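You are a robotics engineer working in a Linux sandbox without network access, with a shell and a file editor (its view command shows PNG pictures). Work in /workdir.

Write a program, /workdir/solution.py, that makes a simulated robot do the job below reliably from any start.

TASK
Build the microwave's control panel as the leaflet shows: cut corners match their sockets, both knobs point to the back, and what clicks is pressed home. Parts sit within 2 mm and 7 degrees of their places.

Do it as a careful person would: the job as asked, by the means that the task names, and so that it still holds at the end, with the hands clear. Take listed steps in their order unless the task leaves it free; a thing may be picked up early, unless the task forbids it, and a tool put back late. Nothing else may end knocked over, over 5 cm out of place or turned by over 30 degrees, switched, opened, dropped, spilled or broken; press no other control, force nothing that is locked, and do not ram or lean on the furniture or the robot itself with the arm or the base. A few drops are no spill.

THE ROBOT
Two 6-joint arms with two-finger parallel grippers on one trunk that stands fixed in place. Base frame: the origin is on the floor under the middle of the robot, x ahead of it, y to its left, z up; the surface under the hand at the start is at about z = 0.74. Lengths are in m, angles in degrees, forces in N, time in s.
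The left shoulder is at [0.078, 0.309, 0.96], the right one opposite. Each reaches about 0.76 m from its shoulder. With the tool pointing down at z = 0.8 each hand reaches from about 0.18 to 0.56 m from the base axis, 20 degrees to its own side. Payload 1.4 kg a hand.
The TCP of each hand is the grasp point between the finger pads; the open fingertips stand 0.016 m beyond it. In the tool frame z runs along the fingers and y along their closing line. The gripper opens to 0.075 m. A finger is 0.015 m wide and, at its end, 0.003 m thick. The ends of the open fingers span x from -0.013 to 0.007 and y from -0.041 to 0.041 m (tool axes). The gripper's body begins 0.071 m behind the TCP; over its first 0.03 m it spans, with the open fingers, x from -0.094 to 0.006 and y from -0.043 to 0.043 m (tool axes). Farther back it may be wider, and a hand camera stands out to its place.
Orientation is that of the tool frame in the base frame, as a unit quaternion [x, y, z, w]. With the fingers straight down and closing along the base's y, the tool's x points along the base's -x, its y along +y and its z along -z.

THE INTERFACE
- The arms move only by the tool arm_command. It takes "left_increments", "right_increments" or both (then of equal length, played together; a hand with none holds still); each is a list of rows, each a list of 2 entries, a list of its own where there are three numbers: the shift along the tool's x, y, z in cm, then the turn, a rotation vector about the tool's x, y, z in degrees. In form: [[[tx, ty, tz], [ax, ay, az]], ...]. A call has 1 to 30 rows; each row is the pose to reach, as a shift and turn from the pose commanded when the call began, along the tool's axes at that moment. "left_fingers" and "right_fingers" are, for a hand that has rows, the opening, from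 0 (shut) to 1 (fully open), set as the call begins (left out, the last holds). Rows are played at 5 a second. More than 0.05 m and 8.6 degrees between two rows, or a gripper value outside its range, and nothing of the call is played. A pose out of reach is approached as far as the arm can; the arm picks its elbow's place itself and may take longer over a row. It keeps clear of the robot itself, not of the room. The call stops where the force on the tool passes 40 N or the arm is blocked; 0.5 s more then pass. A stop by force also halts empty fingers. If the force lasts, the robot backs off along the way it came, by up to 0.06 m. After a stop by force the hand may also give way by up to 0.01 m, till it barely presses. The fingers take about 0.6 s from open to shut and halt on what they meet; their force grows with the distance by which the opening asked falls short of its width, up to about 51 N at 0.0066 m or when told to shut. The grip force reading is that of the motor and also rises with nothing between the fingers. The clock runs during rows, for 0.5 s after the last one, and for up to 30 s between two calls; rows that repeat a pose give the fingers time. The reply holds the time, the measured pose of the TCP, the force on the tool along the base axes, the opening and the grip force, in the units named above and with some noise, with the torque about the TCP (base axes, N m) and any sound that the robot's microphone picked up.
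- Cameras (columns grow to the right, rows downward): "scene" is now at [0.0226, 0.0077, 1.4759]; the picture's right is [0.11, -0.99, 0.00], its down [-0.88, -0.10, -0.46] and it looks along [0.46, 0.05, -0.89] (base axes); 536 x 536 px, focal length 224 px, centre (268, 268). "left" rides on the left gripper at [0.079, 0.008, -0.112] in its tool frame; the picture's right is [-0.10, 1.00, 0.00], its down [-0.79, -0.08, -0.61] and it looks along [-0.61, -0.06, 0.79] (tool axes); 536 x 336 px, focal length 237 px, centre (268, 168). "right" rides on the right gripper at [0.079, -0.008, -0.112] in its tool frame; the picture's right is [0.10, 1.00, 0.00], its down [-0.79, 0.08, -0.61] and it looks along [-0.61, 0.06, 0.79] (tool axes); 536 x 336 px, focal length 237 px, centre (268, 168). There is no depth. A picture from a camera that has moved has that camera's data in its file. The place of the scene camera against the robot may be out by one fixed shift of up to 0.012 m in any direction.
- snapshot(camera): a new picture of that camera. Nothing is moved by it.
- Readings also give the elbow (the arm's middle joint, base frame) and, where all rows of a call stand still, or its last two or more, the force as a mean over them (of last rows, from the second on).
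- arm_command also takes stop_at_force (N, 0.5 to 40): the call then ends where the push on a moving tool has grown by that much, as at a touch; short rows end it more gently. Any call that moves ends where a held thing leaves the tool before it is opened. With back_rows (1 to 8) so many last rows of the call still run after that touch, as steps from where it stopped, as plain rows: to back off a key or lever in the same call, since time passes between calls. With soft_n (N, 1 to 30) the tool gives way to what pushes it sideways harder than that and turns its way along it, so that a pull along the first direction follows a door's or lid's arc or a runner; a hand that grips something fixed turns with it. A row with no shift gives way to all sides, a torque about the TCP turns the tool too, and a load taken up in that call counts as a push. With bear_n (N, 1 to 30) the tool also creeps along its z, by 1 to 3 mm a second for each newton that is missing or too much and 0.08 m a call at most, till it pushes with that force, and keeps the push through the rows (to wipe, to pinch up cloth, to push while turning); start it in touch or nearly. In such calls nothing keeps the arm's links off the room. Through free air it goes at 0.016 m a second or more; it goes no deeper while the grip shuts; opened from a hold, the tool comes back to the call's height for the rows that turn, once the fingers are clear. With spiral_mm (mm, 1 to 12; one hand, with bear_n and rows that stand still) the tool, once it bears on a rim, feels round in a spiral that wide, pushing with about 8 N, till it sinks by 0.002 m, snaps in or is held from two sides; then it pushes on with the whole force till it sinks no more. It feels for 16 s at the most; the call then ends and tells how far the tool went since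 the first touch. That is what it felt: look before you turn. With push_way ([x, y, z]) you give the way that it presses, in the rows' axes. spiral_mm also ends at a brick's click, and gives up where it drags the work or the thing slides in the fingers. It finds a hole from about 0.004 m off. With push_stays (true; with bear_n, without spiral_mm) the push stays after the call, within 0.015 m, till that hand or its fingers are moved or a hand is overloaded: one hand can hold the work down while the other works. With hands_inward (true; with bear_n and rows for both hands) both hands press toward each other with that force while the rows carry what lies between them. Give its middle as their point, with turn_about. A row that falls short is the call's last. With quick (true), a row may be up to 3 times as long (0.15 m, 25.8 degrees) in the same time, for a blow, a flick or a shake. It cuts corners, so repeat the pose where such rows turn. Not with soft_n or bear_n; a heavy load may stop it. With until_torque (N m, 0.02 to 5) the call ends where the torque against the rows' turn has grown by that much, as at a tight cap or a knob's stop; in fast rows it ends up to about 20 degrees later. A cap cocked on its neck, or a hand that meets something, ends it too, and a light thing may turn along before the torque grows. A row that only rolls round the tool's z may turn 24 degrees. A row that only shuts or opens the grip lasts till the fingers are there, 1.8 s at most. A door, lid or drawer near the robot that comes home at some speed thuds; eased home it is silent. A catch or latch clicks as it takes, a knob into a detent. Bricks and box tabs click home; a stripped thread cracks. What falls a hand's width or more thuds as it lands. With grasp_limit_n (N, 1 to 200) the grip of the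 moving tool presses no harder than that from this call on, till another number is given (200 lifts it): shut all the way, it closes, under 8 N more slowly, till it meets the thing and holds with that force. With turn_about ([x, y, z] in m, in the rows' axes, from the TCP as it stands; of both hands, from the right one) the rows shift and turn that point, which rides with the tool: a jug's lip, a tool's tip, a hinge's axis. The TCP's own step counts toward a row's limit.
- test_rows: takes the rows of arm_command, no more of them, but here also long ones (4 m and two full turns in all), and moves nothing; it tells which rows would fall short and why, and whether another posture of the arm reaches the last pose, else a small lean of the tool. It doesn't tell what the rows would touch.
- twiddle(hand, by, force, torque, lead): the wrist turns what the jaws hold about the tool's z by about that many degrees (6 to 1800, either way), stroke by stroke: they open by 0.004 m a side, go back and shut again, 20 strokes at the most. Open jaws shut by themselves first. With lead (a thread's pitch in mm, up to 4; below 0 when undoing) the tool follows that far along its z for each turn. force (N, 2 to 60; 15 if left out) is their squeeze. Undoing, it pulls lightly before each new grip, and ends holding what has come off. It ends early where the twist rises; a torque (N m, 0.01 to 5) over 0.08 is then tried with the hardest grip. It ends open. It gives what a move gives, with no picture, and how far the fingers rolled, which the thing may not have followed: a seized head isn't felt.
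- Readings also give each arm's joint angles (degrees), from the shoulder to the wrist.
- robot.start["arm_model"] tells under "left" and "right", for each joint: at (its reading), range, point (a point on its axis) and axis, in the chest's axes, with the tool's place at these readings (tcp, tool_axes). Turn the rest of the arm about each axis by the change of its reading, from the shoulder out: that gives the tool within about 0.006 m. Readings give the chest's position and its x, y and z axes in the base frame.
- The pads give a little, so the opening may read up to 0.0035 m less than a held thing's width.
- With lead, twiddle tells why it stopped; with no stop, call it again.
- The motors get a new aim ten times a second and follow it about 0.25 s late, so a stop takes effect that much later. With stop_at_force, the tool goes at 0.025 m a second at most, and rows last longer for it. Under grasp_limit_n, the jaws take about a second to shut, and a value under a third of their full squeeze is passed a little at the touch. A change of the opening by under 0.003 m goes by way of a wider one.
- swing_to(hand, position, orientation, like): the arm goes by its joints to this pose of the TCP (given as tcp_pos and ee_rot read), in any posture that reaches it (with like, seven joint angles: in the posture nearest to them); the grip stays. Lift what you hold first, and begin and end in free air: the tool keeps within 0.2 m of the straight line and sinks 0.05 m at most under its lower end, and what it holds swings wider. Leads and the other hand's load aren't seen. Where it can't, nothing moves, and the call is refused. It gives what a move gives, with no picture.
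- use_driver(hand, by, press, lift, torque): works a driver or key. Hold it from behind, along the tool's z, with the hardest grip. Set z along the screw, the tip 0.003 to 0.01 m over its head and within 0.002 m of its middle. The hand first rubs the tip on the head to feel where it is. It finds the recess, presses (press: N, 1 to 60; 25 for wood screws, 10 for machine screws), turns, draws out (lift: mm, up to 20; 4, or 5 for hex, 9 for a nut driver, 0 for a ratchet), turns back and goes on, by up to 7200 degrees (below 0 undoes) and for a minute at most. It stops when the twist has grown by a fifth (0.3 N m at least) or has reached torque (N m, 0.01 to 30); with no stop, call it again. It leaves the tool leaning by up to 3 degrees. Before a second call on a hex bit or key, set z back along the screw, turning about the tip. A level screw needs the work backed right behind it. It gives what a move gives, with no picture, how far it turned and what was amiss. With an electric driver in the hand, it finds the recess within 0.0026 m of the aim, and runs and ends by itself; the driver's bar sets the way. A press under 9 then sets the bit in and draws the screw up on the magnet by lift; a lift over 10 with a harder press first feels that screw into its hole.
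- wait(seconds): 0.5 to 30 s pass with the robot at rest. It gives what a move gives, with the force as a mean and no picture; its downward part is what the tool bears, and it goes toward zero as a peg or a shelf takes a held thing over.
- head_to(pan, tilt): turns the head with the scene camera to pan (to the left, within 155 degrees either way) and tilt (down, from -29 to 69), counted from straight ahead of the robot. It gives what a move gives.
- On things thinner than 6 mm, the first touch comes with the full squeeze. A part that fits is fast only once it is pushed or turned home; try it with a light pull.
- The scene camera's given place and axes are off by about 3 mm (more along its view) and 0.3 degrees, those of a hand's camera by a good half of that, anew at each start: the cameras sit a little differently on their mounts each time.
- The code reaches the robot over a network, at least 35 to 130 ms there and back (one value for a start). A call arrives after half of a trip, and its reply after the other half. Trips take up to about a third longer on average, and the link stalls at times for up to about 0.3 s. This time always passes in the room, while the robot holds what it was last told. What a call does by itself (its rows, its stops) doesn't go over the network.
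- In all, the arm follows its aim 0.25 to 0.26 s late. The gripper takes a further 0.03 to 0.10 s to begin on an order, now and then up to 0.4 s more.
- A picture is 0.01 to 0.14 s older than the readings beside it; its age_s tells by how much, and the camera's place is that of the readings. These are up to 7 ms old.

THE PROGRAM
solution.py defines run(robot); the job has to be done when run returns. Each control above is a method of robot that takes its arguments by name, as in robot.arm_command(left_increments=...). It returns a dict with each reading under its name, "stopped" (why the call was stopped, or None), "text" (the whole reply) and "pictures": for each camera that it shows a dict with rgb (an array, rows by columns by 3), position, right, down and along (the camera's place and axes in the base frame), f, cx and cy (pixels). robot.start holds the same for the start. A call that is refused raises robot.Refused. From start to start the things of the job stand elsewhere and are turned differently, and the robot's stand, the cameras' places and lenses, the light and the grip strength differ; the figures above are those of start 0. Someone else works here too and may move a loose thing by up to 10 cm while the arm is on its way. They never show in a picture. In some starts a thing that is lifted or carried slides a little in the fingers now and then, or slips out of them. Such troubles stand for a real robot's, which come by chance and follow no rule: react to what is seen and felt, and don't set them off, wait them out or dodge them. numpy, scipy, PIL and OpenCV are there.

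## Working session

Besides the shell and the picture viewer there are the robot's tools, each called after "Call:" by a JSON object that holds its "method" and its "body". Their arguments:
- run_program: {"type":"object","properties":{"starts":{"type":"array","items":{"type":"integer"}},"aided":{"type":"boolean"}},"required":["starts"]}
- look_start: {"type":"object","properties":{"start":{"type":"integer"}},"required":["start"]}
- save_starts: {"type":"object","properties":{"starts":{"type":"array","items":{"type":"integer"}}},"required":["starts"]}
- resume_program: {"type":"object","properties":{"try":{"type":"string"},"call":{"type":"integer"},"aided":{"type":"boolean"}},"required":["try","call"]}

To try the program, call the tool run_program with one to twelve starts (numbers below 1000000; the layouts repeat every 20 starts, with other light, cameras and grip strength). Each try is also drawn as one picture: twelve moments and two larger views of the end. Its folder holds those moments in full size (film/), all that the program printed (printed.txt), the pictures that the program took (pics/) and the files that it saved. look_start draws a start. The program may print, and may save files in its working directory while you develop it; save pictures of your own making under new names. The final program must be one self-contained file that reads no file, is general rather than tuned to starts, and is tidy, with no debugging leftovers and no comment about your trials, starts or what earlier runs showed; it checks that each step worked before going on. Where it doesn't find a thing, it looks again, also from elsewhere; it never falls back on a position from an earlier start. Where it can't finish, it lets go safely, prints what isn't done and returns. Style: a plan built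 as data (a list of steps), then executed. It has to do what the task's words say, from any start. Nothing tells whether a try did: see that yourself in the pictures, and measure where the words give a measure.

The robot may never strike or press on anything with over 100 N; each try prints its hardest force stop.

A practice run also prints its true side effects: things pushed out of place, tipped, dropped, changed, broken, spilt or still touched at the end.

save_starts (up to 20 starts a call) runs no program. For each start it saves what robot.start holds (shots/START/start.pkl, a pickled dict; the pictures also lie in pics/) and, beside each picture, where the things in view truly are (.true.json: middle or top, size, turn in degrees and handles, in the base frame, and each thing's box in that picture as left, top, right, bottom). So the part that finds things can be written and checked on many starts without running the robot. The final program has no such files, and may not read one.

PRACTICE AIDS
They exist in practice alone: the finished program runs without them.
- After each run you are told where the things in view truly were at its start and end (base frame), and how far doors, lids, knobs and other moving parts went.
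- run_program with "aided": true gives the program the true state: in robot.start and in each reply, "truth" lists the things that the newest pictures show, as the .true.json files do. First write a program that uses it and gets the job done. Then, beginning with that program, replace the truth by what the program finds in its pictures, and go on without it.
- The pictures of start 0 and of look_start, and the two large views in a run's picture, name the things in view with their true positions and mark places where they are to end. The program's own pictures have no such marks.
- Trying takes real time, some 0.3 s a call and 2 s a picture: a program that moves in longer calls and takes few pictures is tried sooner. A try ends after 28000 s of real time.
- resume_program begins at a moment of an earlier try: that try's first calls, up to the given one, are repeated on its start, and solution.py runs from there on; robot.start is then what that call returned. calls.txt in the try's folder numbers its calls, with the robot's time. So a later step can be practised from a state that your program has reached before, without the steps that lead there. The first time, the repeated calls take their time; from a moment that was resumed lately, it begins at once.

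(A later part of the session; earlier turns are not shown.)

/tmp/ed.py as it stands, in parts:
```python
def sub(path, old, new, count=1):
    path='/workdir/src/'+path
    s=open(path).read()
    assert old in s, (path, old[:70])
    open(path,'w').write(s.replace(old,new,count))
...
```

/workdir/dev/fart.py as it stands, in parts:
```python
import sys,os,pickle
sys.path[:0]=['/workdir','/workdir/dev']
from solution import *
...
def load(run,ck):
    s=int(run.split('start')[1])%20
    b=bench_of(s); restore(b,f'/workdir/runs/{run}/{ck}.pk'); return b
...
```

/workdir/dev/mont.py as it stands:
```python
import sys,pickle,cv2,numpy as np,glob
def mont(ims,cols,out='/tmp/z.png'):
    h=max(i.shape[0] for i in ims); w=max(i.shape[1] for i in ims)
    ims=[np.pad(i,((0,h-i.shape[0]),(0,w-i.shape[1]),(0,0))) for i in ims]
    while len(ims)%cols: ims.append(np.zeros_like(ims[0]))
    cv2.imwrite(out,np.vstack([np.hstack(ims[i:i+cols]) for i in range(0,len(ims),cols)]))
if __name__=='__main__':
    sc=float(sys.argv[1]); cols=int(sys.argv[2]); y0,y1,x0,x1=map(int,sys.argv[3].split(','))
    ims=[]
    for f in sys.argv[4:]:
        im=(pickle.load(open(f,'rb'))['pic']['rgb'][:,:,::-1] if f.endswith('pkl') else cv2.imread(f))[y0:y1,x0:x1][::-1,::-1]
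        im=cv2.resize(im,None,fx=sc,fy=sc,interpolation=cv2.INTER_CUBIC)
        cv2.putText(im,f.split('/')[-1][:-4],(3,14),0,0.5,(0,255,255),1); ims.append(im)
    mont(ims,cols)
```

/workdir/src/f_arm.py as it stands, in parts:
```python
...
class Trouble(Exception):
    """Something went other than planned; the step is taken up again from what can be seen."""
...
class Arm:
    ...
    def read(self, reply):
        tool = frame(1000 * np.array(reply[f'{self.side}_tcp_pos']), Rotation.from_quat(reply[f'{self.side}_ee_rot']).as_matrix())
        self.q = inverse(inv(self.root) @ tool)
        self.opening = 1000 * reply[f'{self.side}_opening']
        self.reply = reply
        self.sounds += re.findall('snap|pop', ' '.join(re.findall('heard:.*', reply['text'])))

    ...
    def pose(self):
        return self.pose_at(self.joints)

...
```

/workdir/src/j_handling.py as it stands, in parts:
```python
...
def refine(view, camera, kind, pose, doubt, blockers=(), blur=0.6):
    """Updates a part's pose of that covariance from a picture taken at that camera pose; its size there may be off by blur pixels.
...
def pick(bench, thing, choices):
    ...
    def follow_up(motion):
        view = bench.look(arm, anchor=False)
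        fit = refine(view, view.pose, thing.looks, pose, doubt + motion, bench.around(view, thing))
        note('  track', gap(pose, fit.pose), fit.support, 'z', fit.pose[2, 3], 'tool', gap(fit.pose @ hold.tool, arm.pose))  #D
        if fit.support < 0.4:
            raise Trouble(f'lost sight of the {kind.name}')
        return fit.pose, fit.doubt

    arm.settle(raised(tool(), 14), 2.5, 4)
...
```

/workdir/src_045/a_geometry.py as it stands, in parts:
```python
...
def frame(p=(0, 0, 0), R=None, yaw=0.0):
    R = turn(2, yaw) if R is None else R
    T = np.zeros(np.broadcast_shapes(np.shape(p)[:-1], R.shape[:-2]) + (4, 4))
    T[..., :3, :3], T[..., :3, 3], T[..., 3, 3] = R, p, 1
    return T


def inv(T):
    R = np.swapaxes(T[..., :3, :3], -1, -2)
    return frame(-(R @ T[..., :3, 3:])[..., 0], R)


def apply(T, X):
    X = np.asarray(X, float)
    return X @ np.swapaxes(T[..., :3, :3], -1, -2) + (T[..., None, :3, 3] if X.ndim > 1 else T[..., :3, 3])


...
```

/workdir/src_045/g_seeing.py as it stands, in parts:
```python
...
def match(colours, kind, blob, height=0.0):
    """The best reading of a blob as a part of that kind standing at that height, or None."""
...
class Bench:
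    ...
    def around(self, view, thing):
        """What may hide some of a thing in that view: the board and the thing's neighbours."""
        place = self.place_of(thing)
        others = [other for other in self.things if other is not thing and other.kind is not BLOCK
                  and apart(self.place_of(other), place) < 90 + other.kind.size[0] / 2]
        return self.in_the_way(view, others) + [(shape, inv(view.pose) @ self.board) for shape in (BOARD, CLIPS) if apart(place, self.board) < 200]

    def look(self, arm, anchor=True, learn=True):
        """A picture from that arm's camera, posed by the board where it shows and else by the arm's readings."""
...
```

Call:
{"method": "run_program", "body": {"starts": [129,179,159,49,59,109,139,89]}}

```text
start 129: the program ran to its end; ended at 342 s after 247 calls; force stops 0; side effects: none; picture: runs/046_start129/film.png
truly, at the start (base frame, m): power selector middle [0.488, 0.436, 0.758], turned 77.0 degrees; clockwork timer middle [0.581, 0.277, 0.758], turned 0.0 degrees; stop keycap middle [0.391, -0.269, 0.751], turned -37.0 degrees; start keycap middle [0.435, 0.085, 0.751], turned -52.0 degrees; door plunger middle [0.496, -0.31, 0.756], turned -51.0 degrees; display module middle [0.279, 0.244, 0.749], turned -93.0 degrees; relay middle [0.347, 0.353, 0.748], turned -176.0 degrees; buzzer middle [0.575, 0.066, 0.747], turned -25.0 degrees; line fuse middle [0.405, 0.161, 0.755], turned -65.0 degrees; microswitch middle [0.565, -0.077, 0.748], turned 159.0 degrees; microswitch middle [0.704, -0.247, 0.748], turned 179.0 degrees; fascia middle [0.654, -0.048, 0.748], turned 86.0 degrees; display bezel middle [0.38, -0.113, 0.746], turned 112.0 degrees; small knob middle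 [0.65, -0.264, 0.749], turned -155.0 degrees; large knob middle [0.783, -0.246, 0.749], turned -65.0 degrees; grooved block middle [0.405, 0.161, 0.747], turned -65.0 degrees
truly, at the end (base frame, m): power selector middle [0.488, 0.436, 0.758], turned 77.0 degrees; clockwork timer middle [0.581, 0.277, 0.758], turned 0.0 degrees; stop keycap middle [0.391, -0.269, 0.751], turned -37.0 degrees; start keycap middle [0.435, 0.085, 0.751], turned -52.0 degrees; door plunger middle [0.496, -0.31, 0.756], turned -51.0 degrees; display module middle [0.279, 0.244, 0.749], turned -93.0 degrees; relay middle [0.347, 0.353, 0.748], turned -176.0 degrees; buzzer middle [0.575, 0.066, 0.747], turned -25.0 degrees; line fuse middle [0.405, 0.161, 0.755], turned -65.0 degrees; microswitch middle [0.565, -0.077, 0.748], turned 159.0 degrees; microswitch middle [0.704, -0.247, 0.748], turned 179.0 degrees; fascia middle [0.654, -0.048, 0.748], turned 86.0 degrees; display bezel middle [0.38, -0.113, 0.746], turned 112.0 degrees; small knob middle [0.623, -0.354, 0.749], turned -90.0 degrees; large knob middle [0.623, -0.275, 0.749], turned -29.0 degrees

start 179: the program ran to its end; ended at 296 s after 196 calls; force stops 0; side effects: none; picture: runs/046_start179/film.png
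truly, at the start (base frame, m): power selector middle [0.546, 0.329, 0.758], turned -46.0 degrees; clockwork timer middle [0.414, 0.081, 0.758], turned -140.0 degrees; stop keycap middle [0.409, -0.344, 0.751], turned -97.0 degrees; start keycap middle [0.503, -0.305, 0.751], turned 81.0 degrees; door plunger middle [0.744, -0.329, 0.756], turned -62.0 degrees; display module middle [0.764, 0.272, 0.749], turned 111.0 degrees; relay middle [0.525, 0.426, 0.748], turned 30.0 degrees; buzzer middle [0.397, 0.375, 0.747], turned 124.0 degrees; line fuse middle [0.4, 0.226, 0.755], turned -120.0 degrees; microswitch middle [0.449, -0.137, 0.748], turned 173.0 degrees; microswitch middle [0.634, -0.373, 0.748], turned -159.0 degrees; fascia middle [0.645, -0.062, 0.748], turned -94.0 degrees; display bezel middle [0.417, -0.195, 0.746], turned -46.0 degrees; small knob middle [0.395, -0.477, 0.749], turned 103.0 degrees; large knob middle [0.464, -0.028, 0.749], turned 154.0 degrees; grooved block middle [0.4, 0.226, 0.747], turned -120.0 degrees
truly, at the end (base frame, m): power selector middle [0.546, 0.329, 0.758], turned -46.0 degrees; clockwork timer middle [0.414, 0.081, 0.758], turned -140.0 degrees; stop keycap middle [0.409, -0.344, 0.751], turned -97.0 degrees; start keycap middle [0.503, -0.305, 0.751], turned 81.0 degrees; door plunger middle [0.598, -0.323, 0.756], turned -120.0 degrees; display module middle [0.607, 0.313, 0.749], turned 60.0 degrees; relay middle [0.525, 0.426, 0.748], turned 30.0 degrees; buzzer middle [0.397, 0.375, 0.747], turned 124.0 degrees; line fuse middle [0.4, 0.226, 0.755], turned -120.0 degrees; microswitch middle [0.449, -0.137, 0.748], turned 173.0 degrees; microswitch middle [0.634, -0.373, 0.748], turned -159.0 degrees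; fascia middle [0.645, -0.062, 0.748], turned -94.0 degrees; display bezel middle [0.417, -0.195, 0.746], turned -46.0 degrees; small knob middle [0.395, -0.477, 0.749], turned 103.0 degrees; large knob middle [0.464, -0.028, 0.749], turned 154.0 degrees; grooved block middle [0.4, 0.226, 0.747], turned -120.0 degrees

start 159: the program ran to its end; ended at 288 s after 200 calls; force stops 0; side effects: none; picture: runs/046_start159/film.png
truly, at the start (base frame, m): power selector middle [0.546, 0.329, 0.758], turned -46.0 degrees; clockwork timer middle [0.414, 0.081, 0.758], turned -140.0 degrees; stop keycap middle [0.409, -0.344, 0.751], turned -97.0 degrees; start keycap middle [0.503, -0.305, 0.751], turned 81.0 degrees; door plunger middle [0.744, -0.329, 0.756], turned -62.0 degrees; display module middle [0.764, 0.272, 0.749], turned 111.0 degrees; relay middle [0.525, 0.426, 0.748], turned 30.0 degrees; buzzer middle [0.397, 0.375, 0.747], turned 124.0 degrees; line fuse middle [0.4, 0.226, 0.755], turned -120.0 degrees; microswitch middle [0.449, -0.137, 0.748], turned 173.0 degrees; microswitch middle [0.634, -0.373, 0.748], turned -159.0 degrees; fascia middle [0.645, -0.062, 0.748], turned -94.0 degrees; display bezel middle [0.417, -0.195, 0.746], turned -46.0 degrees; small knob middle [0.394, -0.477, 0.749], turned 103.0 degrees; large knob middle [0.464, -0.028, 0.749], turned 154.0 degrees; grooved block middle [0.4, 0.226, 0.747], turned -120.0 degrees
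truly, at the end (base frame, m): power selector middle [0.546, 0.329, 0.758], turned -46.0 degrees; clockwork timer middle [0.414, 0.081, 0.758], turned -140.0 degrees; stop keycap middle [0.409, -0.344, 0.751], turned -97.0 degrees; start keycap middle [0.503, -0.305, 0.751], turned 81.0 degrees; door plunger middle [0.605, -0.326, 0.756], turned -91.0 degrees; display module middle [0.608, 0.353, 0.749], turned 60.0 degrees; relay middle [0.525, 0.426, 0.748], turned 30.0 degrees; buzzer middle [0.397, 0.375, 0.747], turned 124.0 degrees; microswitch middle [0.449, -0.137, 0.748], turned 173.0 degrees; microswitch middle [0.634, -0.373, 0.748], turned -159.0 degrees; fascia middle [0.645, -0.062, 0.748], turned -94.0 degrees; display bezel middle [0.417, -0.195, 0.746], turned -46.0 degrees; small knob middle [0.394, -0.477, 0.749], turned 103.0 degrees; large knob middle [0.464, -0.028, 0.749], turned 154.0 degrees; grooved block middle [0.4, 0.226, 0.747], turned -120.0 degrees

start 49: the program ran to its end; ended at 284 s after 194 calls; force stops 0; side effects: none; picture: runs/046_start49/film.png
truly, at the start (base frame, m): power selector middle [0.488, 0.436, 0.758], turned 77.0 degrees; clockwork timer middle [0.581, 0.277, 0.758], turned 0.0 degrees; stop keycap middle [0.391, -0.269, 0.751], turned -37.0 degrees; start keycap middle [0.435, 0.085, 0.751], turned -52.0 degrees; door plunger middle [0.496, -0.31, 0.756], turned -51.0 degrees; display module middle [0.279, 0.244, 0.749], turned -93.0 degrees; relay middle [0.347, 0.353, 0.748], turned -176.0 degrees; buzzer middle [0.575, 0.066, 0.747], turned -25.0 degrees; line fuse middle [0.405, 0.161, 0.755], turned -65.0 degrees; microswitch middle [0.565, -0.077, 0.748], turned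 159.0 degrees; microswitch middle [0.704, -0.247, 0.748], turned 179.0 degrees; fascia middle [0.654, -0.048, 0.748], turned 86.0 degrees; display bezel middle [0.38, -0.113, 0.746], turned 112.0 degrees; small knob middle [0.65, -0.264, 0.749], turned -155.0 degrees; large knob middle [0.783, -0.246, 0.749], turned -65.0 degrees; grooved block middle [0.405, 0.161, 0.747], turned -65.0 degrees
truly, at the end (base frame, m): power selector middle [0.488, 0.436, 0.758], turned 77.0 degrees; clockwork timer middle [0.581, 0.277, 0.758], turned 0.0 degrees; start keycap middle [0.435, 0.085, 0.751], turned -52.0 degrees; door plunger middle [0.496, -0.31, 0.756], turned -51.0 degrees; relay middle [0.347, 0.353, 0.748], turned -176.0 degrees; buzzer middle [0.575, 0.066, 0.747], turned -25.0 degrees; line fuse middle [0.405, 0.161, 0.755], turned -65.0 degrees; microswitch middle [0.565, -0.077, 0.748], turned 159.0 degrees; microswitch middle [0.704, -0.247, 0.748], turned 179.0 degrees; fascia middle [0.654, -0.048, 0.748], turned 86.0 degrees; display bezel middle [0.38, -0.113, 0.746], turned 112.0 degrees; small knob middle [0.546, -0.28, 0.749], turned -34.0 degrees; large knob middle [0.627, -0.276, 0.749], turned -90.0 degrees

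start 59: the program ran to its end; ended at 278 s after 195 calls; force stops 0; side effects: none; picture: runs/046_start59/film.png
truly, at the start (base frame, m): power selector middle [0.546, 0.329, 0.758], turned -46.0 degrees; clockwork timer middle [0.414, 0.081, 0.758], turned -140.0 degrees; stop keycap middle [0.409, -0.344, 0.751], turned -97.0 degrees; start keycap middle [0.503, -0.305, 0.751], turned 81.0 degrees; door plunger middle [0.744, -0.329, 0.756], turned -62.0 degrees; display module middle [0.764, 0.272, 0.749], turned 111.0 degrees; relay middle [0.525, 0.426, 0.748], turned 30.0 degrees; buzzer middle [0.397, 0.375, 0.747], turned 124.0 degrees; line fuse middle [0.4, 0.226, 0.755], turned -120.0 degrees; microswitch middle [0.449, -0.137, 0.748], turned 173.0 degrees; microswitch middle [0.634, -0.373, 0.748], turned -159.0 degrees; fascia middle [0.645, -0.062, 0.748], turned -94.0 degrees; display bezel middle [0.417, -0.195, 0.746], turned -46.0 degrees; small knob middle [0.394, -0.477, 0.749], turned 103.0 degrees; large knob middle [0.464, -0.028, 0.749], turned 154.0 degrees; grooved block middle [0.4, 0.226, 0.747], turned -120.0 degrees
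truly, at the end (base frame, m): power selector middle [0.546, 0.329, 0.758], turned -46.0 degrees; clockwork timer middle [0.414, 0.081, 0.758], turned -140.0 degrees; stop keycap middle [0.409, -0.344, 0.751], turned -97.0 degrees; start keycap middle [0.503, -0.305, 0.751], turned 81.0 degrees; door plunger middle [0.601, -0.327, 0.756], turned -121.0 degrees; display module middle [0.607, 0.352, 0.749], turned 60.0 degrees; relay middle [0.525, 0.426, 0.748], turned 30.0 degrees; microswitch middle [0.634, -0.373, 0.748], turned -159.0 degrees; fascia middle [0.645, -0.062, 0.748], turned -94.0 degrees; display bezel middle [0.417, -0.195, 0.746], turned -46.0 degrees; small knob middle [0.394, -0.477, 0.749], turned 103.0 degrees; large knob middle [0.464, -0.028, 0.749], turned 154.0 degrees; grooved block middle [0.4, 0.226, 0.747], turned -120.0 degrees

start 109: the program ran to its end; ended at 305 s after 205 calls; force stops 0; side effects: none; picture: runs/046_start109/film.png
truly, at the start (base frame, m): power selector middle [0.488, 0.436, 0.758], turned 77.0 degrees; clockwork timer middle [0.581, 0.277, 0.758], turned 0.0 degrees; stop keycap middle [0.391, -0.269, 0.751], turned -37.0 degrees; start keycap middle [0.435, 0.085, 0.751], turned -52.0 degrees; door plunger middle [0.496, -0.31, 0.756], turned -51.0 degrees; display module middle [0.279, 0.244, 0.749], turned -93.0 degrees; relay middle [0.347, 0.353, 0.748], turned -176.0 degrees; buzzer middle [0.575, 0.066, 0.747], turned -25.0 degrees; line fuse middle [0.405, 0.161, 0.755], turned -65.0 degrees; microswitch middle [0.565, -0.077, 0.748], turned 159.0 degrees; microswitch middle [0.704, -0.247, 0.748], turned 179.0 degrees; fascia middle [0.654, -0.048, 0.748], turned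 86.0 degrees; display bezel middle [0.38, -0.113, 0.746], turned 112.0 degrees; small knob middle [0.65, -0.264, 0.749], turned -155.0 degrees; large knob middle [0.783, -0.246, 0.749], turned -65.0 degrees; grooved block middle [0.405, 0.161, 0.747], turned -65.0 degrees
truly, at the end (base frame, m): power selector middle [0.488, 0.436, 0.758], turned 77.0 degrees; clockwork timer middle [0.581, 0.277, 0.758], turned 0.0 degrees; stop keycap middle [0.391, -0.269, 0.751], turned -37.0 degrees; start keycap middle [0.435, 0.085, 0.751], turned -52.0 degrees; door plunger middle [0.496, -0.31, 0.756], turned -51.0 degrees; display module middle [0.279, 0.244, 0.749], turned -93.0 degrees; relay middle [0.347, 0.353, 0.748], turned -176.0 degrees; buzzer middle [0.575, 0.066, 0.747], turned -25.0 degrees; line fuse middle [0.405, 0.161, 0.755], turned -65.0 degrees; microswitch middle [0.565, -0.077, 0.748], turned 159.0 degrees; microswitch middle [0.704, -0.247, 0.748], turned 179.0 degrees; fascia middle [0.654, -0.048, 0.748], turned 86.0 degrees; display bezel middle [0.38, -0.113, 0.746], turned 112.0 degrees; small knob middle [0.546, -0.277, 0.749], turned -92.0 degrees; large knob middle [0.628, -0.273, 0.749], turned -28.0 degrees

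start 139: the program ran to its end; ended at 291 s after 200 calls; force stops 0; side effects: none; picture: runs/046_start139/film.png
truly, at the start (base frame, m): power selector middle [0.546, 0.329, 0.758], turned -46.0 degrees; clockwork timer middle [0.414, 0.081, 0.758], turned -140.0 degrees; stop keycap middle [0.409, -0.344, 0.751], turned -97.0 degrees; start keycap middle [0.503, -0.305, 0.751], turned 81.0 degrees; door plunger middle [0.744, -0.329, 0.756], turned -62.0 degrees; display module middle [0.764, 0.272, 0.749], turned 111.0 degrees; relay middle [0.525, 0.426, 0.748], turned 30.0 degrees; buzzer middle [0.397, 0.375, 0.747], turned 124.0 degrees; line fuse middle [0.4, 0.226, 0.755], turned -120.0 degrees; microswitch middle [0.449, -0.137, 0.748], turned 173.0 degrees; microswitch middle [0.634, -0.373, 0.748], turned -159.0 degrees; fascia middle [0.645, -0.062, 0.748], turned -94.0 degrees; display bezel middle [0.417, -0.195, 0.746], turned -46.0 degrees; small knob middle [0.394, -0.477, 0.749], turned 103.0 degrees; large knob middle [0.464, -0.028, 0.749], turned 154.0 degrees; grooved block middle [0.4, 0.226, 0.747], turned -120.0 degrees
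truly, at the end (base frame, m): power selector middle [0.546, 0.329, 0.758], turned -46.0 degrees; clockwork timer middle [0.414, 0.081, 0.758], turned -140.0 degrees; stop keycap middle [0.409, -0.344, 0.751], turned -97.0 degrees; start keycap middle [0.503, -0.305, 0.751], turned 81.0 degrees; door plunger middle [0.6, -0.326, 0.756], turned -121.0 degrees; display module middle [0.65, 0.311, 0.749], turned 31.0 degrees; relay middle [0.525, 0.426, 0.748], turned 30.0 degrees; buzzer middle [0.397, 0.375, 0.747], turned 124.0 degrees; microswitch middle [0.449, -0.137, 0.748], turned 173.0 degrees; microswitch middle [0.634, -0.373, 0.748], turned -159.0 degrees; fascia middle [0.645, -0.062, 0.748], turned -94.0 degrees; display bezel middle [0.417, -0.195, 0.746], turned -46.0 degrees; small knob middle [0.394, -0.477, 0.749], turned 103.0 degrees; large knob middle [0.464, -0.028, 0.749], turned 154.0 degrees; grooved block middle [0.4, 0.226, 0.747], turned -120.0 degrees

start 89: the program ran to its end; ended at 336 s after 224 calls; force stops 0; side effects: none; picture: runs/046_start89/film.png
truly, at the start (base frame, m): power selector middle [0.488, 0.436, 0.758], turned 77.0 degrees; clockwork timer middle [0.581, 0.277, 0.758], turned 0.0 degrees; stop keycap middle [0.391, -0.269, 0.751], turned -37.0 degrees; start keycap middle [0.435, 0.085, 0.751], turned -52.0 degrees; door plunger middle [0.496, -0.31, 0.756], turned -51.0 degrees; display module middle [0.279, 0.244, 0.749], turned -93.0 degrees; relay middle [0.347, 0.353, 0.748], turned -176.0 degrees; buzzer middle [0.575, 0.066, 0.747], turned -25.0 degrees; line fuse middle [0.405, 0.161, 0.755], turned -65.0 degrees; microswitch middle [0.565, -0.077, 0.748], turned 159.0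 degrees; microswitch middle [0.704, -0.247, 0.748], turned 179.0 degrees; fascia middle [0.654, -0.048, 0.748], turned 86.0 degrees; display bezel middle [0.38, -0.113, 0.746], turned 112.0 degrees; small knob middle [0.65, -0.264, 0.749], turned -155.0 degrees; large knob middle [0.783, -0.246, 0.749], turned -65.0 degrees; grooved block middle [0.405, 0.161, 0.747], turned -65.0 degrees
truly, at the end (base frame, m): power selector middle [0.488, 0.436, 0.758], turned 77.0 degrees; clockwork timer middle [0.581, 0.277, 0.758], turned 0.0 degrees; stop keycap middle [0.391, -0.269, 0.751], turned -37.0 degrees; start keycap middle [0.435, 0.085, 0.751], turned -52.0 degrees; door plunger middle [0.496, -0.31, 0.756], turned -51.0 degrees; relay middle [0.347, 0.353, 0.748], turned -176.0 degrees; buzzer middle [0.575, 0.066, 0.747], turned -25.0 degrees; line fuse middle [0.405, 0.161, 0.755], turned -65.0 degrees; microswitch middle [0.572, -0.01, 0.748], turned 155.0 degrees; microswitch middle [0.704, -0.247, 0.748], turned 179.0 degrees; fascia middle [0.654, -0.048, 0.748], turned 86.0 degrees; display bezel middle [0.38, -0.113, 0.746], turned 112.0 degrees; small knob middle [0.628, -0.359, 0.749], turned 175.0 degrees; large knob middle [0.615, -0.272, 0.749], turned -27.0 degrees
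```

```bash
cd /workdir; for r in runs/046_*; do echo $r; grep -E "PICK|gripped|TROUBLE|slid|TEXT" $r/log.txt | cut -c1-150 | sed -e 's/opening [0-9.]* //' -e 's/heading.*//' -e 's/^c[0-9]* //' ; done
```

```text
runs/046_start109
v41 PICK large knob [768.60 -255.81] -67.34 right cost 5.10 width 38 short 4.00 tip 5 pitch 53.75 
v43 TROUBLE the right arm does not reach there
v43 PICK small knob [636.00 -271.30] -154.00 right cost 1.14 width 28 short 0.00 tip 5 pitch 30.00 
v47   gripped 26.80 51.70
v50 PICK large knob [774.00 -252.65] -66.95 right cost 5.69 width 38 short 4.00 tip 7.50 pitch 56.50 
v53   gripped 36.90 11.60
runs/046_start129
v41 PICK small knob [637.80 -269.70] -154.23 right cost 1.14 width 28 short 0.00 tip 5 pitch 30.00 
v46   gripped 26.60 52.10
v49 PICK large knob [773.74 -254.59] -70.96 right cost 5.56 width 38 short 4.00 tip 5 pitch 55.75 
v52 TROUBLE the right arm does not reach there
v52 PICK large knob [777.27 -252.25] -66.26 right cost 5.60 width 38 short 4.00 tip 5 pitch 55.75 
v54 TROUBLE the right arm does not reach there
v54 PICK large knob [778.95 -251.67] -66.49 right cost 5.85 width 38 short 4.00 tip 7.50 pitch 56.50 
v56 TROUBLE the right arm does not reach there
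v56 PICK large knob [780.83 -252.09] -66.06 right cost 6.45 width 38 short 4.00 tip 10 pitch 57.50 
v60   gripped 36.80 13.20
runs/046_start139
v40 PICK display module [771.86 283.62] 111.31 left cost 7.83 width 50 short 0.00 tip 10 pitch 57.50 
v43   gripped 49.50 7.70
v46 PICK door plunger [754.84 -324.50] 118.58 right cost 6.01 width 24 short 0.00 tip 8 pitch 54.75 
v49   gripped 23.40 13.30
runs/046_start159
v40 PICK display module [772.38 284.21] 110.94 left cost 8.82 width 50 short 0.00 tip 7.50 pitch 56.50 
v43   gripped 56.10 8.30
v46 PICK door plunger [760.54 -325.52] 117.79 right cost 6.67 width 24 short 0.00 tip 8 pitch 56.75 
v49   gripped 23.50 13.20
v50 NOTE slid [0 -1 2 -8 0 0] 0.72
runs/046_start179
v40 PICK display module [770.36 284.13] 111.53 left cost 7.82 width 50 short 0.00 tip 10 pitch 57.50 
v43   gripped 49.30 13.30
v46 PICK door plunger [759.93 -325.79] 117.36 right cost 6.66 width 24 short 0.00 tip 8 pitch 56.75 
v49   gripped 23.70 13.60
runs/046_start49
v41 PICK small knob [637.29 -270.50] -155.33 right cost 1.14 width 28 short 0.00 tip 5 pitch 30.00 
v45   gripped 26.50 52.00
v48 PICK large knob [775.39 -255.16] -64.41 right cost 5.62 width 38 short 4.00 tip 5 pitch 55.75 
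v51   gripped 36.50 11.70
runs/046_start59
v40 PICK display module [771.52 283.64] 111.06 left cost 8.78 width 50 short 0.00 tip 7.50 pitch 56.50 
v43   gripped 56.00 9.00
v46 PICK door plunger [760.30 -325.40] 117.61 right cost 6.80 width 24 short 0.00 tip 11 pitch 55.75 
v49   gripped 23.40 13.20
runs/046_start89
v41 PICK small knob [637.33 -269.36] -153.61 right cost 1.14 width 28 short 0.00 tip 5 pitch 30.00 
v44   gripped 26.80 52.60
v47 PICK large knob [772.82 -253.77] -71.17 right cost 5.54 width 38 short 4.00 tip 5 pitch 55.75 
v50 TROUBLE the right arm does not reach there
v50 PICK large knob [776.95 -251.44] -66.50 right cost 5.60 width 38 short 4.00 tip 5 pitch 55.75 
v52 TROUBLE the right arm does not reach there
v52 PICK large knob [779.93 -251.30] -67.45 right cost 5.89 width 38 short 4.00 tip 7.50 pitch 56.50 
v55   gripped 35.70 9.90
```

```bash
cd /workdir && n=$(grep -n "PICK large" runs/046_start129/log.txt | head -1 | cut -d: -f1); sed -n "$n,$((n+62))p" runs/046_start129/log.txt | cut -c1-170; python3 dev/show.py 046_start129 3 tip 51 52 59 60 61 62
```

```text
c180 v49 PICK large knob [773.74 -254.59] -70.96 right cost 5.56 width 38 opening 58.00 short 4.00 tip 5 pitch 55.75 heading 9.14
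c184 v50   inspect [777.27 -252.25 2.82] -66.26 0.85 []
c184 v50   settle [-7.13 -4.24 17.93]
c185 v50   settle [1.27 -0.67 1.19]
c187 v51   track [0.70 1.48 -0.62 -0.28 0.10 -0.05] 0.79 z 2.23 tool [-13.04 -0.60 -9.20 -0.27 -0.25 0.13]
c187 v51   settle [-0.37 -0.51 15.89]
c188 v51   settle [-1.34 -0.36 0.38]
c190 v52   track [0.48 1.41 -0.50 0.08 0.03 0.02] 0.80 z 1.73 tool [0.81 0.00 -2.75 -0.25 0.16 0.12]
c190 v52   settle [-2.83 -0.38 0.78]
c190 v52 TROUBLE the right arm does not reach there
c193 v52 PICK large knob [777.27 -252.25] -66.26 right cost 5.60 width 38 opening 58.00 short 4.00 tip 5 pitch 55.75 heading 4.05
c197 v53   inspect [778.95 -251.67 2.90] -66.49 0.86 []
c197 v53   settle [-0.85 -0.66 28.24]
c198 v53   settle [0.15 1.98 3.47]
c200 v54   track [0.63 1.06 -0.79 -0.26 -0.22 -0.90] 0.78 z 2.13 tool [-14.96 1.43 -10.88 -1.33 -0.11 0.23]
c200 v54   settle [-0.99 2.04 18.35]
c200 v54 TROUBLE the right arm does not reach there
c201 v54 PICK large knob [778.95 -251.67] -66.49 right cost 5.85 width 38 opening 58.00 short 4.00 tip 7.50 pitch 56.50 heading 4.18
c205 v55   inspect [780.83 -252.09 3.06] -66.06 0.85 []
c205 v55   settle [-0.73 -2.64 32.95]
c206 v55   settle [2.16 1.07 5.68]
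c207 v55   settle [-4.11 -0.54 -7.04]
c208 v55   settle [2.16 -0.17 5.03]
c209 v55   settle [-8.18 0.54 -22.12]
c212 v56   track [0.69 2.95 0.39 -0.32 0.03 -0.93] 0.82 z 3.50 tool [-31.75 -0.82 -16.03 -1.08 -1.13 0.16]
c212 v56   settle [3.41 0.25 35.20]
c212 v56 TROUBLE the right arm does not reach there
c213 v56 PICK large knob [780.83 -252.09] -66.06 right cost 6.45 width 38 opening 58.00 short 4.00 tip 10 pitch 57.50 heading 5.01
c217 v57   inspect [779.29 -252.30 3.47] -66.05 0.85 []
c217 v57   settle [2.77 -1.41 28.79]
c218 v57   settle [-2.89 -0.49 -9.15]
c219 v57   settle [0.67 1.02 3.15]
c221 v58   track [-0.78 0.66 -1.80 -0.17 -0.11 0.41] 0.83 z 1.67 tool [-17.18 -0.30 -9.35 -0.29 0.89 1.11]
c221 v58   settle [0.44 0.22 19.25]
c222 v58   settle [3.51 -0.47 6.34]
c223 v58   settle [-0.67 -0.08 -4.44]
c224 v58   settle [-2.15 -1.74 -5.38]
c225 v58   settle [1.87 -1.35 6.80]
c228 v59   track [-0.39 -0.17 0.07 -0.22 0.28 -0.07] 0.82 z 1.73 tool [4.59 0.57 2.20 0.05 0.84 0.50]
c228 v59   settle [-0.93 0.60 -5.29]
c229 v59   settle [-0.45 0.38 -0.64]
c231 v60   track [0.29 -0.75 0.09 0.10 0.07 0.09] 0.82 z 1.82 tool [-0.20 0.74 0.66 -0.01 1.03 0.44]
c232 v60   gripped 36.80 13.20
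c234 v61   in hand [0.04 -0.18 0.65 0.14 0.00 -0.29] 0.85 opening 36.80
c237 v62   in hand [-0.40 -0.53 -0.01 -0.12 0.11 -0.00] 0.85 opening 36.80
c238 v62 PUT [610.00 -280.00] -30.00
c241 v62 anchor right 11 0 0.76 637 [-1.68 0.88 -1.37 0.02 -0.07 0.13]
c241 v63   in hand [-0.01 -0.10 -0.24 -0.34 0.11 -0.43] 0.85 opening 36.90
c242 v63   down [-0.32 -0.03 0.72 0.11 -0.27 0.27]
c245 v63 NOTE DONE large knob
```

View /tmp/z.png

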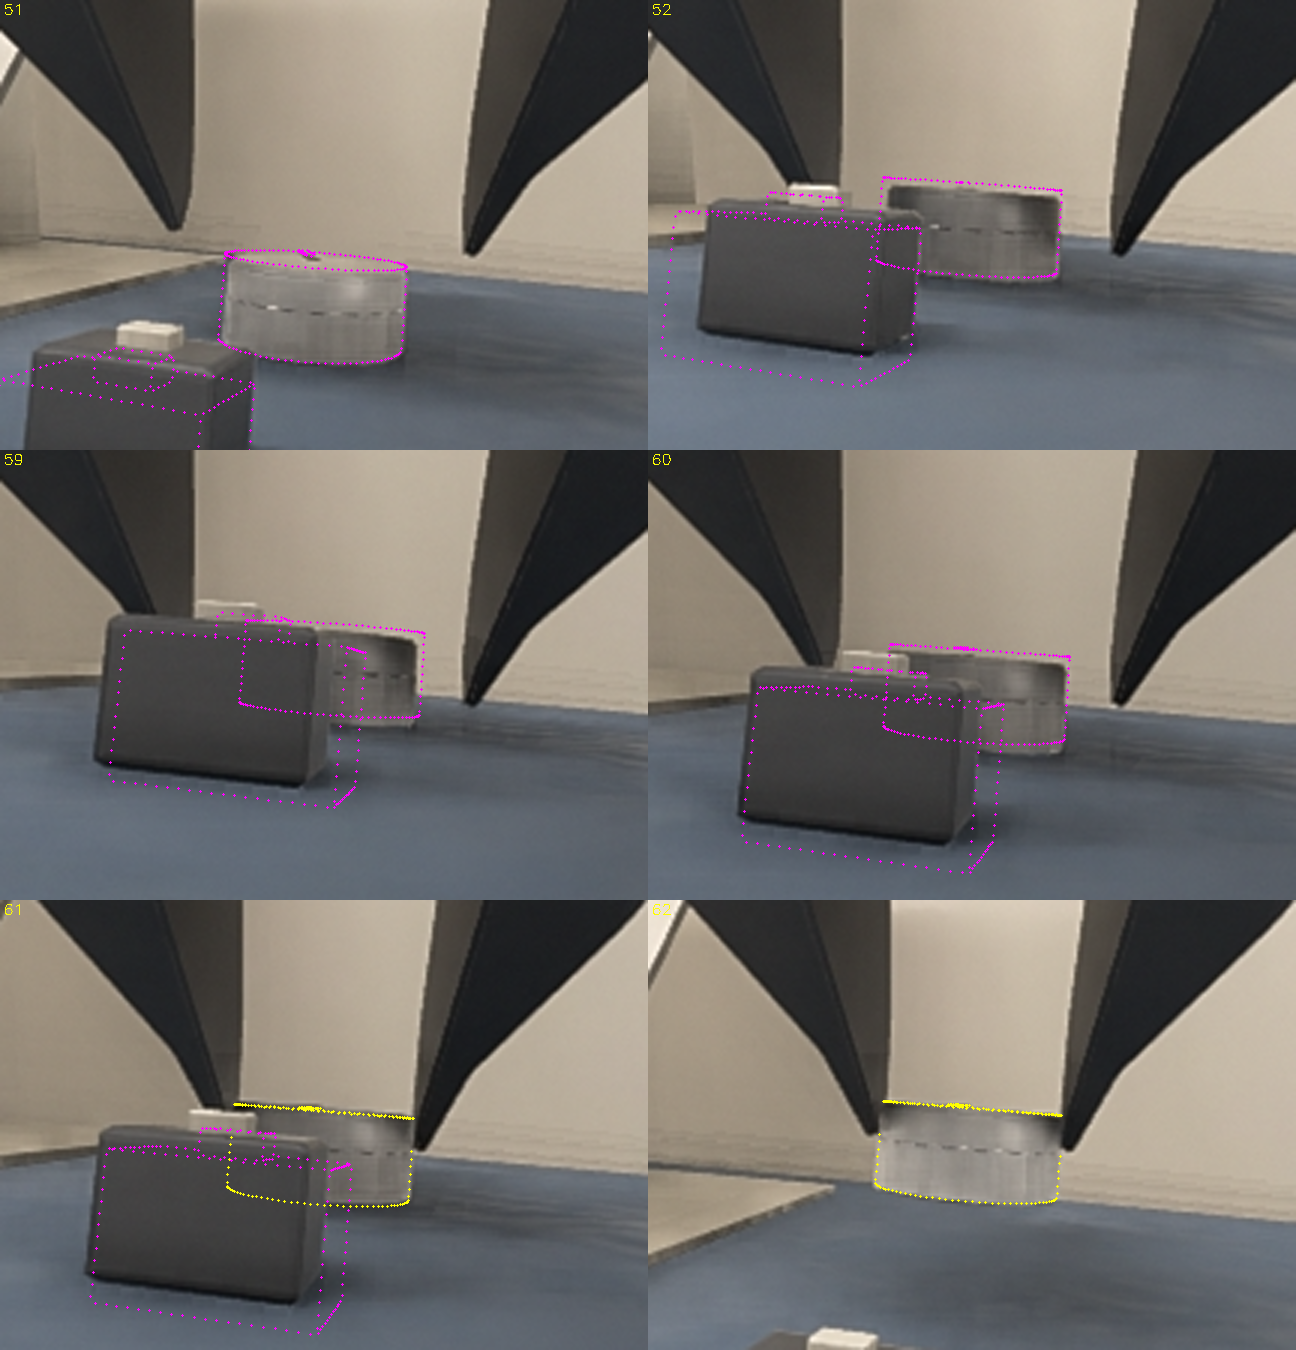

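```bash
cd /workdir && cat > dev/farlag.py <<'E'
import sys,pickle,glob,numpy as np
np.set_printoptions(precision=2,suppress=True,linewidth=200)
rows=[]
for f in glob.glob('/workdir/runs/04[56]_*/moves.pk'):
    fh=open(f,'rb')
    while True:
        try: d=pickle.load(fh)
        except EOFError: break
        if not d['learn'] or d['held']: continue
        q0,aim0,sag,fr,j0=d['before']
        rows.append((d['q'],d['aims'][-1]-d['q'],d['way'],d['moved'],d['goal']-d['joints'],np.abs(d['goal']-j0),sag,fr,len(d['aims']),aim0-q0))
q,lag,way,moved,miss,size,sag,fr,n,lag0=(np.array(c) for c in zip(*rows))
small=size.max(1)<6
for name,sel in (('elbow<40',q[:,2]<40),('40-50',(q[:,2]>=40)&(q[:,2]<50)),('50-70',(q[:,2]>=50)&(q[:,2]<70)),('>70',q[:,2]>=70)):
  for sm in (True,False):
    print(name,'small' if sm else 'large',(sel&(small==sm)).sum())
    for j in (1,2,3):
        s=sel&(small==sm)&moved[:,j]
        if s.sum()<5: continue
        up,dn=s&(way[:,j]>0),s&(way[:,j]<0)
        print('   j',j+1,'n',up.sum(),dn.sum(),'lag + %.2f±%.2f  - %.2f±%.2f'%(lag[up,j].mean(),lag[up,j].std(),lag[dn,j].mean(),lag[dn,j].std()),'| miss + %.2f±%.2f - %.2f±%.2f'%(miss[up,j].mean(),miss[up,j].std(),miss[dn,j].mean(),miss[dn,j].std()),'fr %.2f'%fr[s,j].mean())
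E
python3 dev/farlag.py 2>&1 | grep -v Warn
```

```text
elbow<40 small 103
   j 2 n 74 22 lag + 0.72±0.48  - -0.74±0.53 | miss + -0.06±0.46 - 0.11±0.53 fr 0.79
   j 3 n 48 52 lag + 0.18±0.94  - -0.34±0.92 | miss + -0.16±0.86 - 0.29±0.98 fr 0.43
   j 4 n 26 70 lag + 0.26±0.61  - -0.23±0.68 | miss + -0.19±0.58 - 0.09±0.64 fr 0.31
elbow<40 large 46
   j 2 n 45 1 lag + 0.83±0.46  - -1.52±0.00 | miss + 0.06±0.50 - -1.09±0.00 fr 0.83
   j 3 n 1 45 lag + 2.35±0.00  - -0.53±0.95 | miss + 2.34±0.00 - 0.01±0.95 fr 0.48
   j 4 n 5 41 lag + 0.30±0.27  - -0.32±0.55 | miss + -0.00±0.30 - 0.05±0.54 fr 0.35
40-50 small 118
   j 2 n 75 32 lag + 0.95±0.30  - -0.88±0.38 | miss + 0.07±0.26 - -0.08±0.28 fr 0.82
   j 3 n 70 40 lag + 0.09±0.60  - -0.65±0.69 | miss + -0.19±0.53 - 0.14±0.71 fr 0.46
   j 4 n 28 76 lag + 0.28±0.47  - -0.26±0.42 | miss + -0.21±0.39 - 0.08±0.35 fr 0.34
40-50 large 177
   j 2 n 165 12 lag + 0.80±0.37  - -0.90±0.30 | miss + -0.02±0.41 - -0.03±0.29 fr 0.85
   j 3 n 29 147 lag + 0.11±0.52  - -0.42±0.68 | miss + -0.40±0.57 - 0.20±0.67 fr 0.53
   j 4 n 59 117 lag + 0.27±0.41  - -0.30±0.53 | miss + -0.12±0.42 - 0.09±0.53 fr 0.37
50-70 small 344
   j 2 n 201 107 lag + 1.03±0.72  - -0.87±0.24 | miss + 0.10±0.31 - -0.16±0.29 fr 0.87
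   j 3 n 206 96 lag + 0.26±0.52  - -0.48±0.48 | miss + -0.13±0.49 - 0.04±0.47 fr 0.47
   j 4 n 84 214 lag + 0.25±0.45  - -0.42±0.50 | miss + -0.12±0.45 - 0.02±0.41 fr 0.38
50-70 large 438
   j 2 n 347 76 lag + 0.73±0.27  - -0.83±0.18 | miss + -0.05±0.36 - -0.05±0.22 fr 0.83
   j 3 n 157 269 lag + 0.25±0.43  - -0.43±0.44 | miss + -0.21±0.46 - 0.18±0.45 fr 0.53
   j 4 n 99 327 lag + 0.29±0.30  - -0.35±0.39 | miss + -0.11±0.30 - 0.05±0.40 fr 0.37
>70 small 420
   j 2 n 309 92 lag + 1.02±1.11  - -0.71±0.47 | miss + 0.02±0.42 - -0.05±0.39 fr 0.88
   j 3 n 277 95 lag + 0.46±0.48  - -0.53±0.40 | miss + 0.03±0.30 - -0.02±0.33 fr 0.48
   j 4 n 104 278 lag + 0.36±0.26  - -0.55±0.59 | miss + 0.08±0.35 - -0.07±0.41 fr 0.40
>70 large 978
   j 2 n 411 558 lag + 0.67±0.24  - -0.63±0.23 | miss + -0.13±0.29 - 0.17±0.27 fr 0.81
   j 3 n 640 332 lag + 0.38±0.31  - -0.56±0.32 | miss + -0.04±0.37 - 0.02±0.34 fr 0.51
   j 4 n 353 606 lag + 0.32±0.26  - -0.35±0.32 | miss + -0.02±0.29 - 0.01±0.34 fr 0.36
```

```bash
cd /workdir && python3 - <<'E'
import sys; sys.path.insert(0,'/workdir/dev')
from ed import *
sub('j_handling.py','''        view = bench.look(arm, anchor=False)
        fit = refine(view, view.pose, thing.looks, pose, doubt + motion, bench.around(view, thing))
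''','''        closer = bench.look(arm, anchor=False)
        fit = refine(closer, closer.pose, thing.looks, pose, doubt + motion, bench.around(closer, thing))
''')
sub('j_handling.py','''            raise Trouble(f'lost sight of the {kind.name}')
''','''            raise Trouble(f'lost sight of the {kind.name}')
        thing.pose = frame(apply(inv(view.to_arm), fit.pose[:3, 3]), thing.pose[:3, :3])
''')
E
for r in runs/045_*; do echo $r $(grep "SEAT" $r/log.txt | tail -1 | awk '{print $4}') $(grep "AFTER .*knob" $r/log.txt | awk '{print $4, $6, $12, $13}' | tr '\n' '|'); done
```

```text
runs/045_start122 -90.68 small 1 2.82] 0.85|large 1 2.79] 0.86|small 2 2.61] 0.85|large 1 1.04] 0.79|
runs/045_start124 -89.18 small 1 0.41] 0.77|large 1 0.45] 0.78|small 2 -1.29] 0.82|large 2 -0.39] 0.70|
runs/045_start126 -88.13 small 1 -0.25] 0.85|large 1 0.10] 0.86|small 2 2.04] 0.83|large 1 2.09] 0.81|
runs/045_start128 -89.91 small 1 5.79] 0.85|large 1 -0.39] 0.85|small 2 7.93] 0.84|small 1 -5.58] 0.84|large 2 -0.81] 0.84|
runs/045_start129 -90.49 small 1 -0.60] 0.85|
runs/045_start130 -92.99 small 1 -0.72] 0.78|large 1 -0.34] 0.84|small 2 -4.65] 0.76|large 2 0.89] 0.82|
runs/045_start131 -89.94 small 1 2.54] 0.83|large 1 -0.35] 0.86|small 2 2.51] 0.81|large 1 -0.78] 0.83|
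runs/045_start132 -89.59 small 1 0.58] 0.84|large 1 -0.33] 0.84|small 2 4.63] 0.82|large 1 -0.12] 0.78|
runs/045_start133 -91.02 small 1 -2.33] 0.80|large 1 4.96] 0.78|small 2 -1.40] 0.81|large 1 1.37] 0.75|
runs/045_start134 -89.24 small 1 1.96] 0.82|large 1 0.38] 0.85|small 2 2.81] 0.82|large 2 -0.80] 0.84|
runs/045_start159 -89.33 small 1 0.83] 0.83|large 1 0.24] 0.83|small 2 1.10] 0.82|large 1 1.65] 0.85|
runs/045_start179 -89.27
```

```bash
cd /workdir && cat > dev/knobyaw.py <<'E'
import sys,re,glob
for r in sorted(sum((glob.glob(f'/workdir/runs/{p}_*') for p in sys.argv[1:]),[])):
    try: L=open(r+'/log.txt').read().split('\n')
    except: continue
    out=[]; part=None; goal=None
    for l in L:
        m=re.match(r'c\d+ v(\d+) +(.*)',l)
        if not m: continue
        t=m[2]
        if t.startswith('PICK'): part=t.split()[1] if 'knob' in t else None
        if not part: continue
        if t.startswith('SEAT'): goal=float(t.split()[1]); out.append(f"\n   {part} p{float(t.split()[3]):.0f} h{float(t.split()[5]):.0f}")
        def tr(t):
            g=re.findall(r'\[(. knob) \[[^\]]*\] \[[^\]]*\] (\S+) (\S+)\]',t)
            return '/%.0f'%((float(g[0][1])-goal+180)%360-180) if g and goal is not None else ''
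        if t.startswith('MISS'): out.append('v%s %.1f%s'%(m[1],float(t.split(']')[0].split()[-1]),tr(t)))
        if t.startswith('AFTER') and 'knob' in t: out.append('A%s%s %.1f%s'%(t.split()[1][0],t.split()[3],float(t.split(']')[0].split()[-1]),tr(t)))
    print(r[14:],' '.join(out))
E
python3 dev/knobyaw.py 040; python3 dev/knobyaw.py 045 | grep -A3 "t128\|t133"; grep -n "def by_pointer" -A22 src/*.py
```

```text
040_start100 
   small p23 h-61 v210 -0.6/2 v211 -0.6 v212 -0.3/2 v213 -0.5 As1 2.2/4 
   large p18 h-2 v220 0.2/1 v221 0.1/1 Al1 2.4/1 As2 2.8/4 Al2 0.2/1
040_start101 
   small p25 h-98 v201 -0.1/-1 v202 -0.1 As1 -1.0/-1 
   large p30 h-3 v215 -0.5 v216 0.2/1 Al1 1.4/-0 As2 2.3/-1 Al1 -1.6/-0
040_start102 
   small p37 h96 v188 2.1/5 v189 -0.3/3 As1 2.6/4 
   large p23 h29 v196 -0.2/1 v197 -0.1/1 Al1 -0.0/1 As2 3.1/4 Al1 -0.1/1
040_start103 
   small p24 h88 v225 -1.0/-1 v226 0.7/1 As1 -1.4/0 
   large p20 h27 v233 0.2/-1 v234 -0.2/0 Al1 -0.1/-1 As2 -0.0/0 Al2 -0.8/-1
040_start104 
   small p26 h61 v198 0.5 v199 -1.7 As1 1.2 
   large p16 h61 v206 0.2 v207 0.5 Al1 0.9 As2 0.1 Al2 0.2
040_start105 
   small p23 h-4 v200 -5.0/-5 v201 0.7/-1 v202 0.7/-1 v203 -0.7/-2 As1 1.5/-1 
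   large p30 h31 v216 0.2/-1 v217 0.5/0 Al1 -0.1/-1 As2 5.1/-1 Al1 1.8/-1
040_start106 
   small p26 h61 v201 2.4 v202 0.3 As1 0.5 
   large p30 h32 v209 -1.5 v210 -0.9 Al1 2.1 As2 1.2 Al1 0.5
040_start107 
   small p23 h28 v228 -0.5 v229 0.9 As1 0.6 
   large p23 h-35 v236 1.9 v237 -0.2 Al1 -1.8 As2 2.3 Al2 0.9
040_start108 
   small p39 h27 v197 -2.6/-5 v198 1.7/-2 v199 -3.2/-3 As1 3.5/-1 
   large p31 h29 v206 -0.1/-2 v207 -0.7/-2 Al1 -0.4/-2 As2 3.2/-1 Al1 -2.7/-2
040_start109 
   small p33 h58 v194 2.7/-0 v195 -1.9/-2 As1 -0.1/-1 
   large p26 h-30 v212 0.1/3 v213 -1.0/2 Al1 2.7 As2 -1.8/-1 Al2 3.6
040_start110 
   small p24 h-2 v268 -0.3 v269 0.3 As1 -0.8 
   large p20 h25 v276 -0.6 v277 -0.2 Al1 -2.6 As2 -4.5 Al2 -2.5
040_start111 
   small p31 h-4 v195 0.6 v196 -0.8 v197 1.0 v198 -2.5 v199 0.8 As1 1.1 
   large p25 h30 v206 0.8 v207 -0.3 v208 -0.2 Al1 0.1 As2 2.9 Al2 0.6
045_start128 
   small p39 h64 v204 4.3 v205 -3.0 As1 5.8 
   large p30 h60 v212 1.4 v213 0.3 Al1 -0.4 As2 7.9 
   small p16 h-93 v222 -3.4 v223 4.0 v224 -0.7 As1 -5.6 Al2 -0.8
--
045_start133 
   small p39 h27 v196 -0.2 v197 1.6 As1 -2.3 
   large p38 h89 v204 -0.1 v205 -0.5 Al1 5.0 As2 -1.4 Al1 1.4
045_start134 
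src/g_seeing.py:98:def by_pointer(view, kind, T, within=180):
src/g_seeing.py-99-    """A knob's pose before the camera, turned along the dark line on its top; the line need not quite meet the middle."""
src/g_seeing.py-100-    if steepness(kind, T) < 11:
src/g_seeing.py-101-        return T
src/g_seeing.py-102-    line = np.array([(0, share * kind.size[0], kind.size[2]) for share in np.linspace(0.17, 0.42, 14)])
src/g_seeing.py-103-
src/g_seeing.py-104-    def darkness(poses):
src/g_seeing.py-105-        left, middle, right = (sample(view.tone, view.project(apply(poses, line + [x, 0, 0])))[..., 0] for x in (-2, 0, 2))
src/g_seeing.py-106-        return np.minimum(left, right) - middle, (left + right) / 2 - middle
src/g_seeing.py-107-
src/g_seeing.py-108-    turned = T @ frame(yaw=np.arange(-within, within, 2.0))
src/g_seeing.py-109-    T = turned[np.median(darkness(turned)[0], 1).argmax()]
src/g_seeing.py-110-    yaws, offsets, _ = lattice(np.arange(-9, 9, 0.5), np.arange(-1.5, 1.51, 0.1), [0]).T
src/g_seeing.py-111-    score = darkness(T @ frame(yaw=yaws) @ frame(np.outer(offsets, [1, 0, 0])))[1].mean(1)
src/g_seeing.py-112-    weights = np.exp(60 * score / max(score.max(), 0.05) - 0.5 * (offsets / 0.5) ** 2)
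src/g_seeing.py-113-    return T @ frame(yaw=weights @ yaws / weights.sum())
src/g_seeing.py-114-
src/g_seeing.py-115-
src/g_seeing.py-116-def recognise(view, kind, pose, blockers=()):
src/g_seeing.py-117-    """Fits a part near a known pose by its edges alone, as glare can wash out its colour, and tries which way round it lies."""
src/g_seeing.py-118-    edges = Edges(view, kind.shape, inv(view.pose) @ pose, view.blockers + list(blockers))
src/g_seeing.py-119-    if len(edges.uv) < 12:
src/g_seeing.py-120-        return Fit(pose, None)
```

```bash
cd /workdir && python3 dev/show.py 045_start128 5 120,200,215,320 204r 205r 206r 222r 223r 224r 222 223 224
```

```text
(no output)
```

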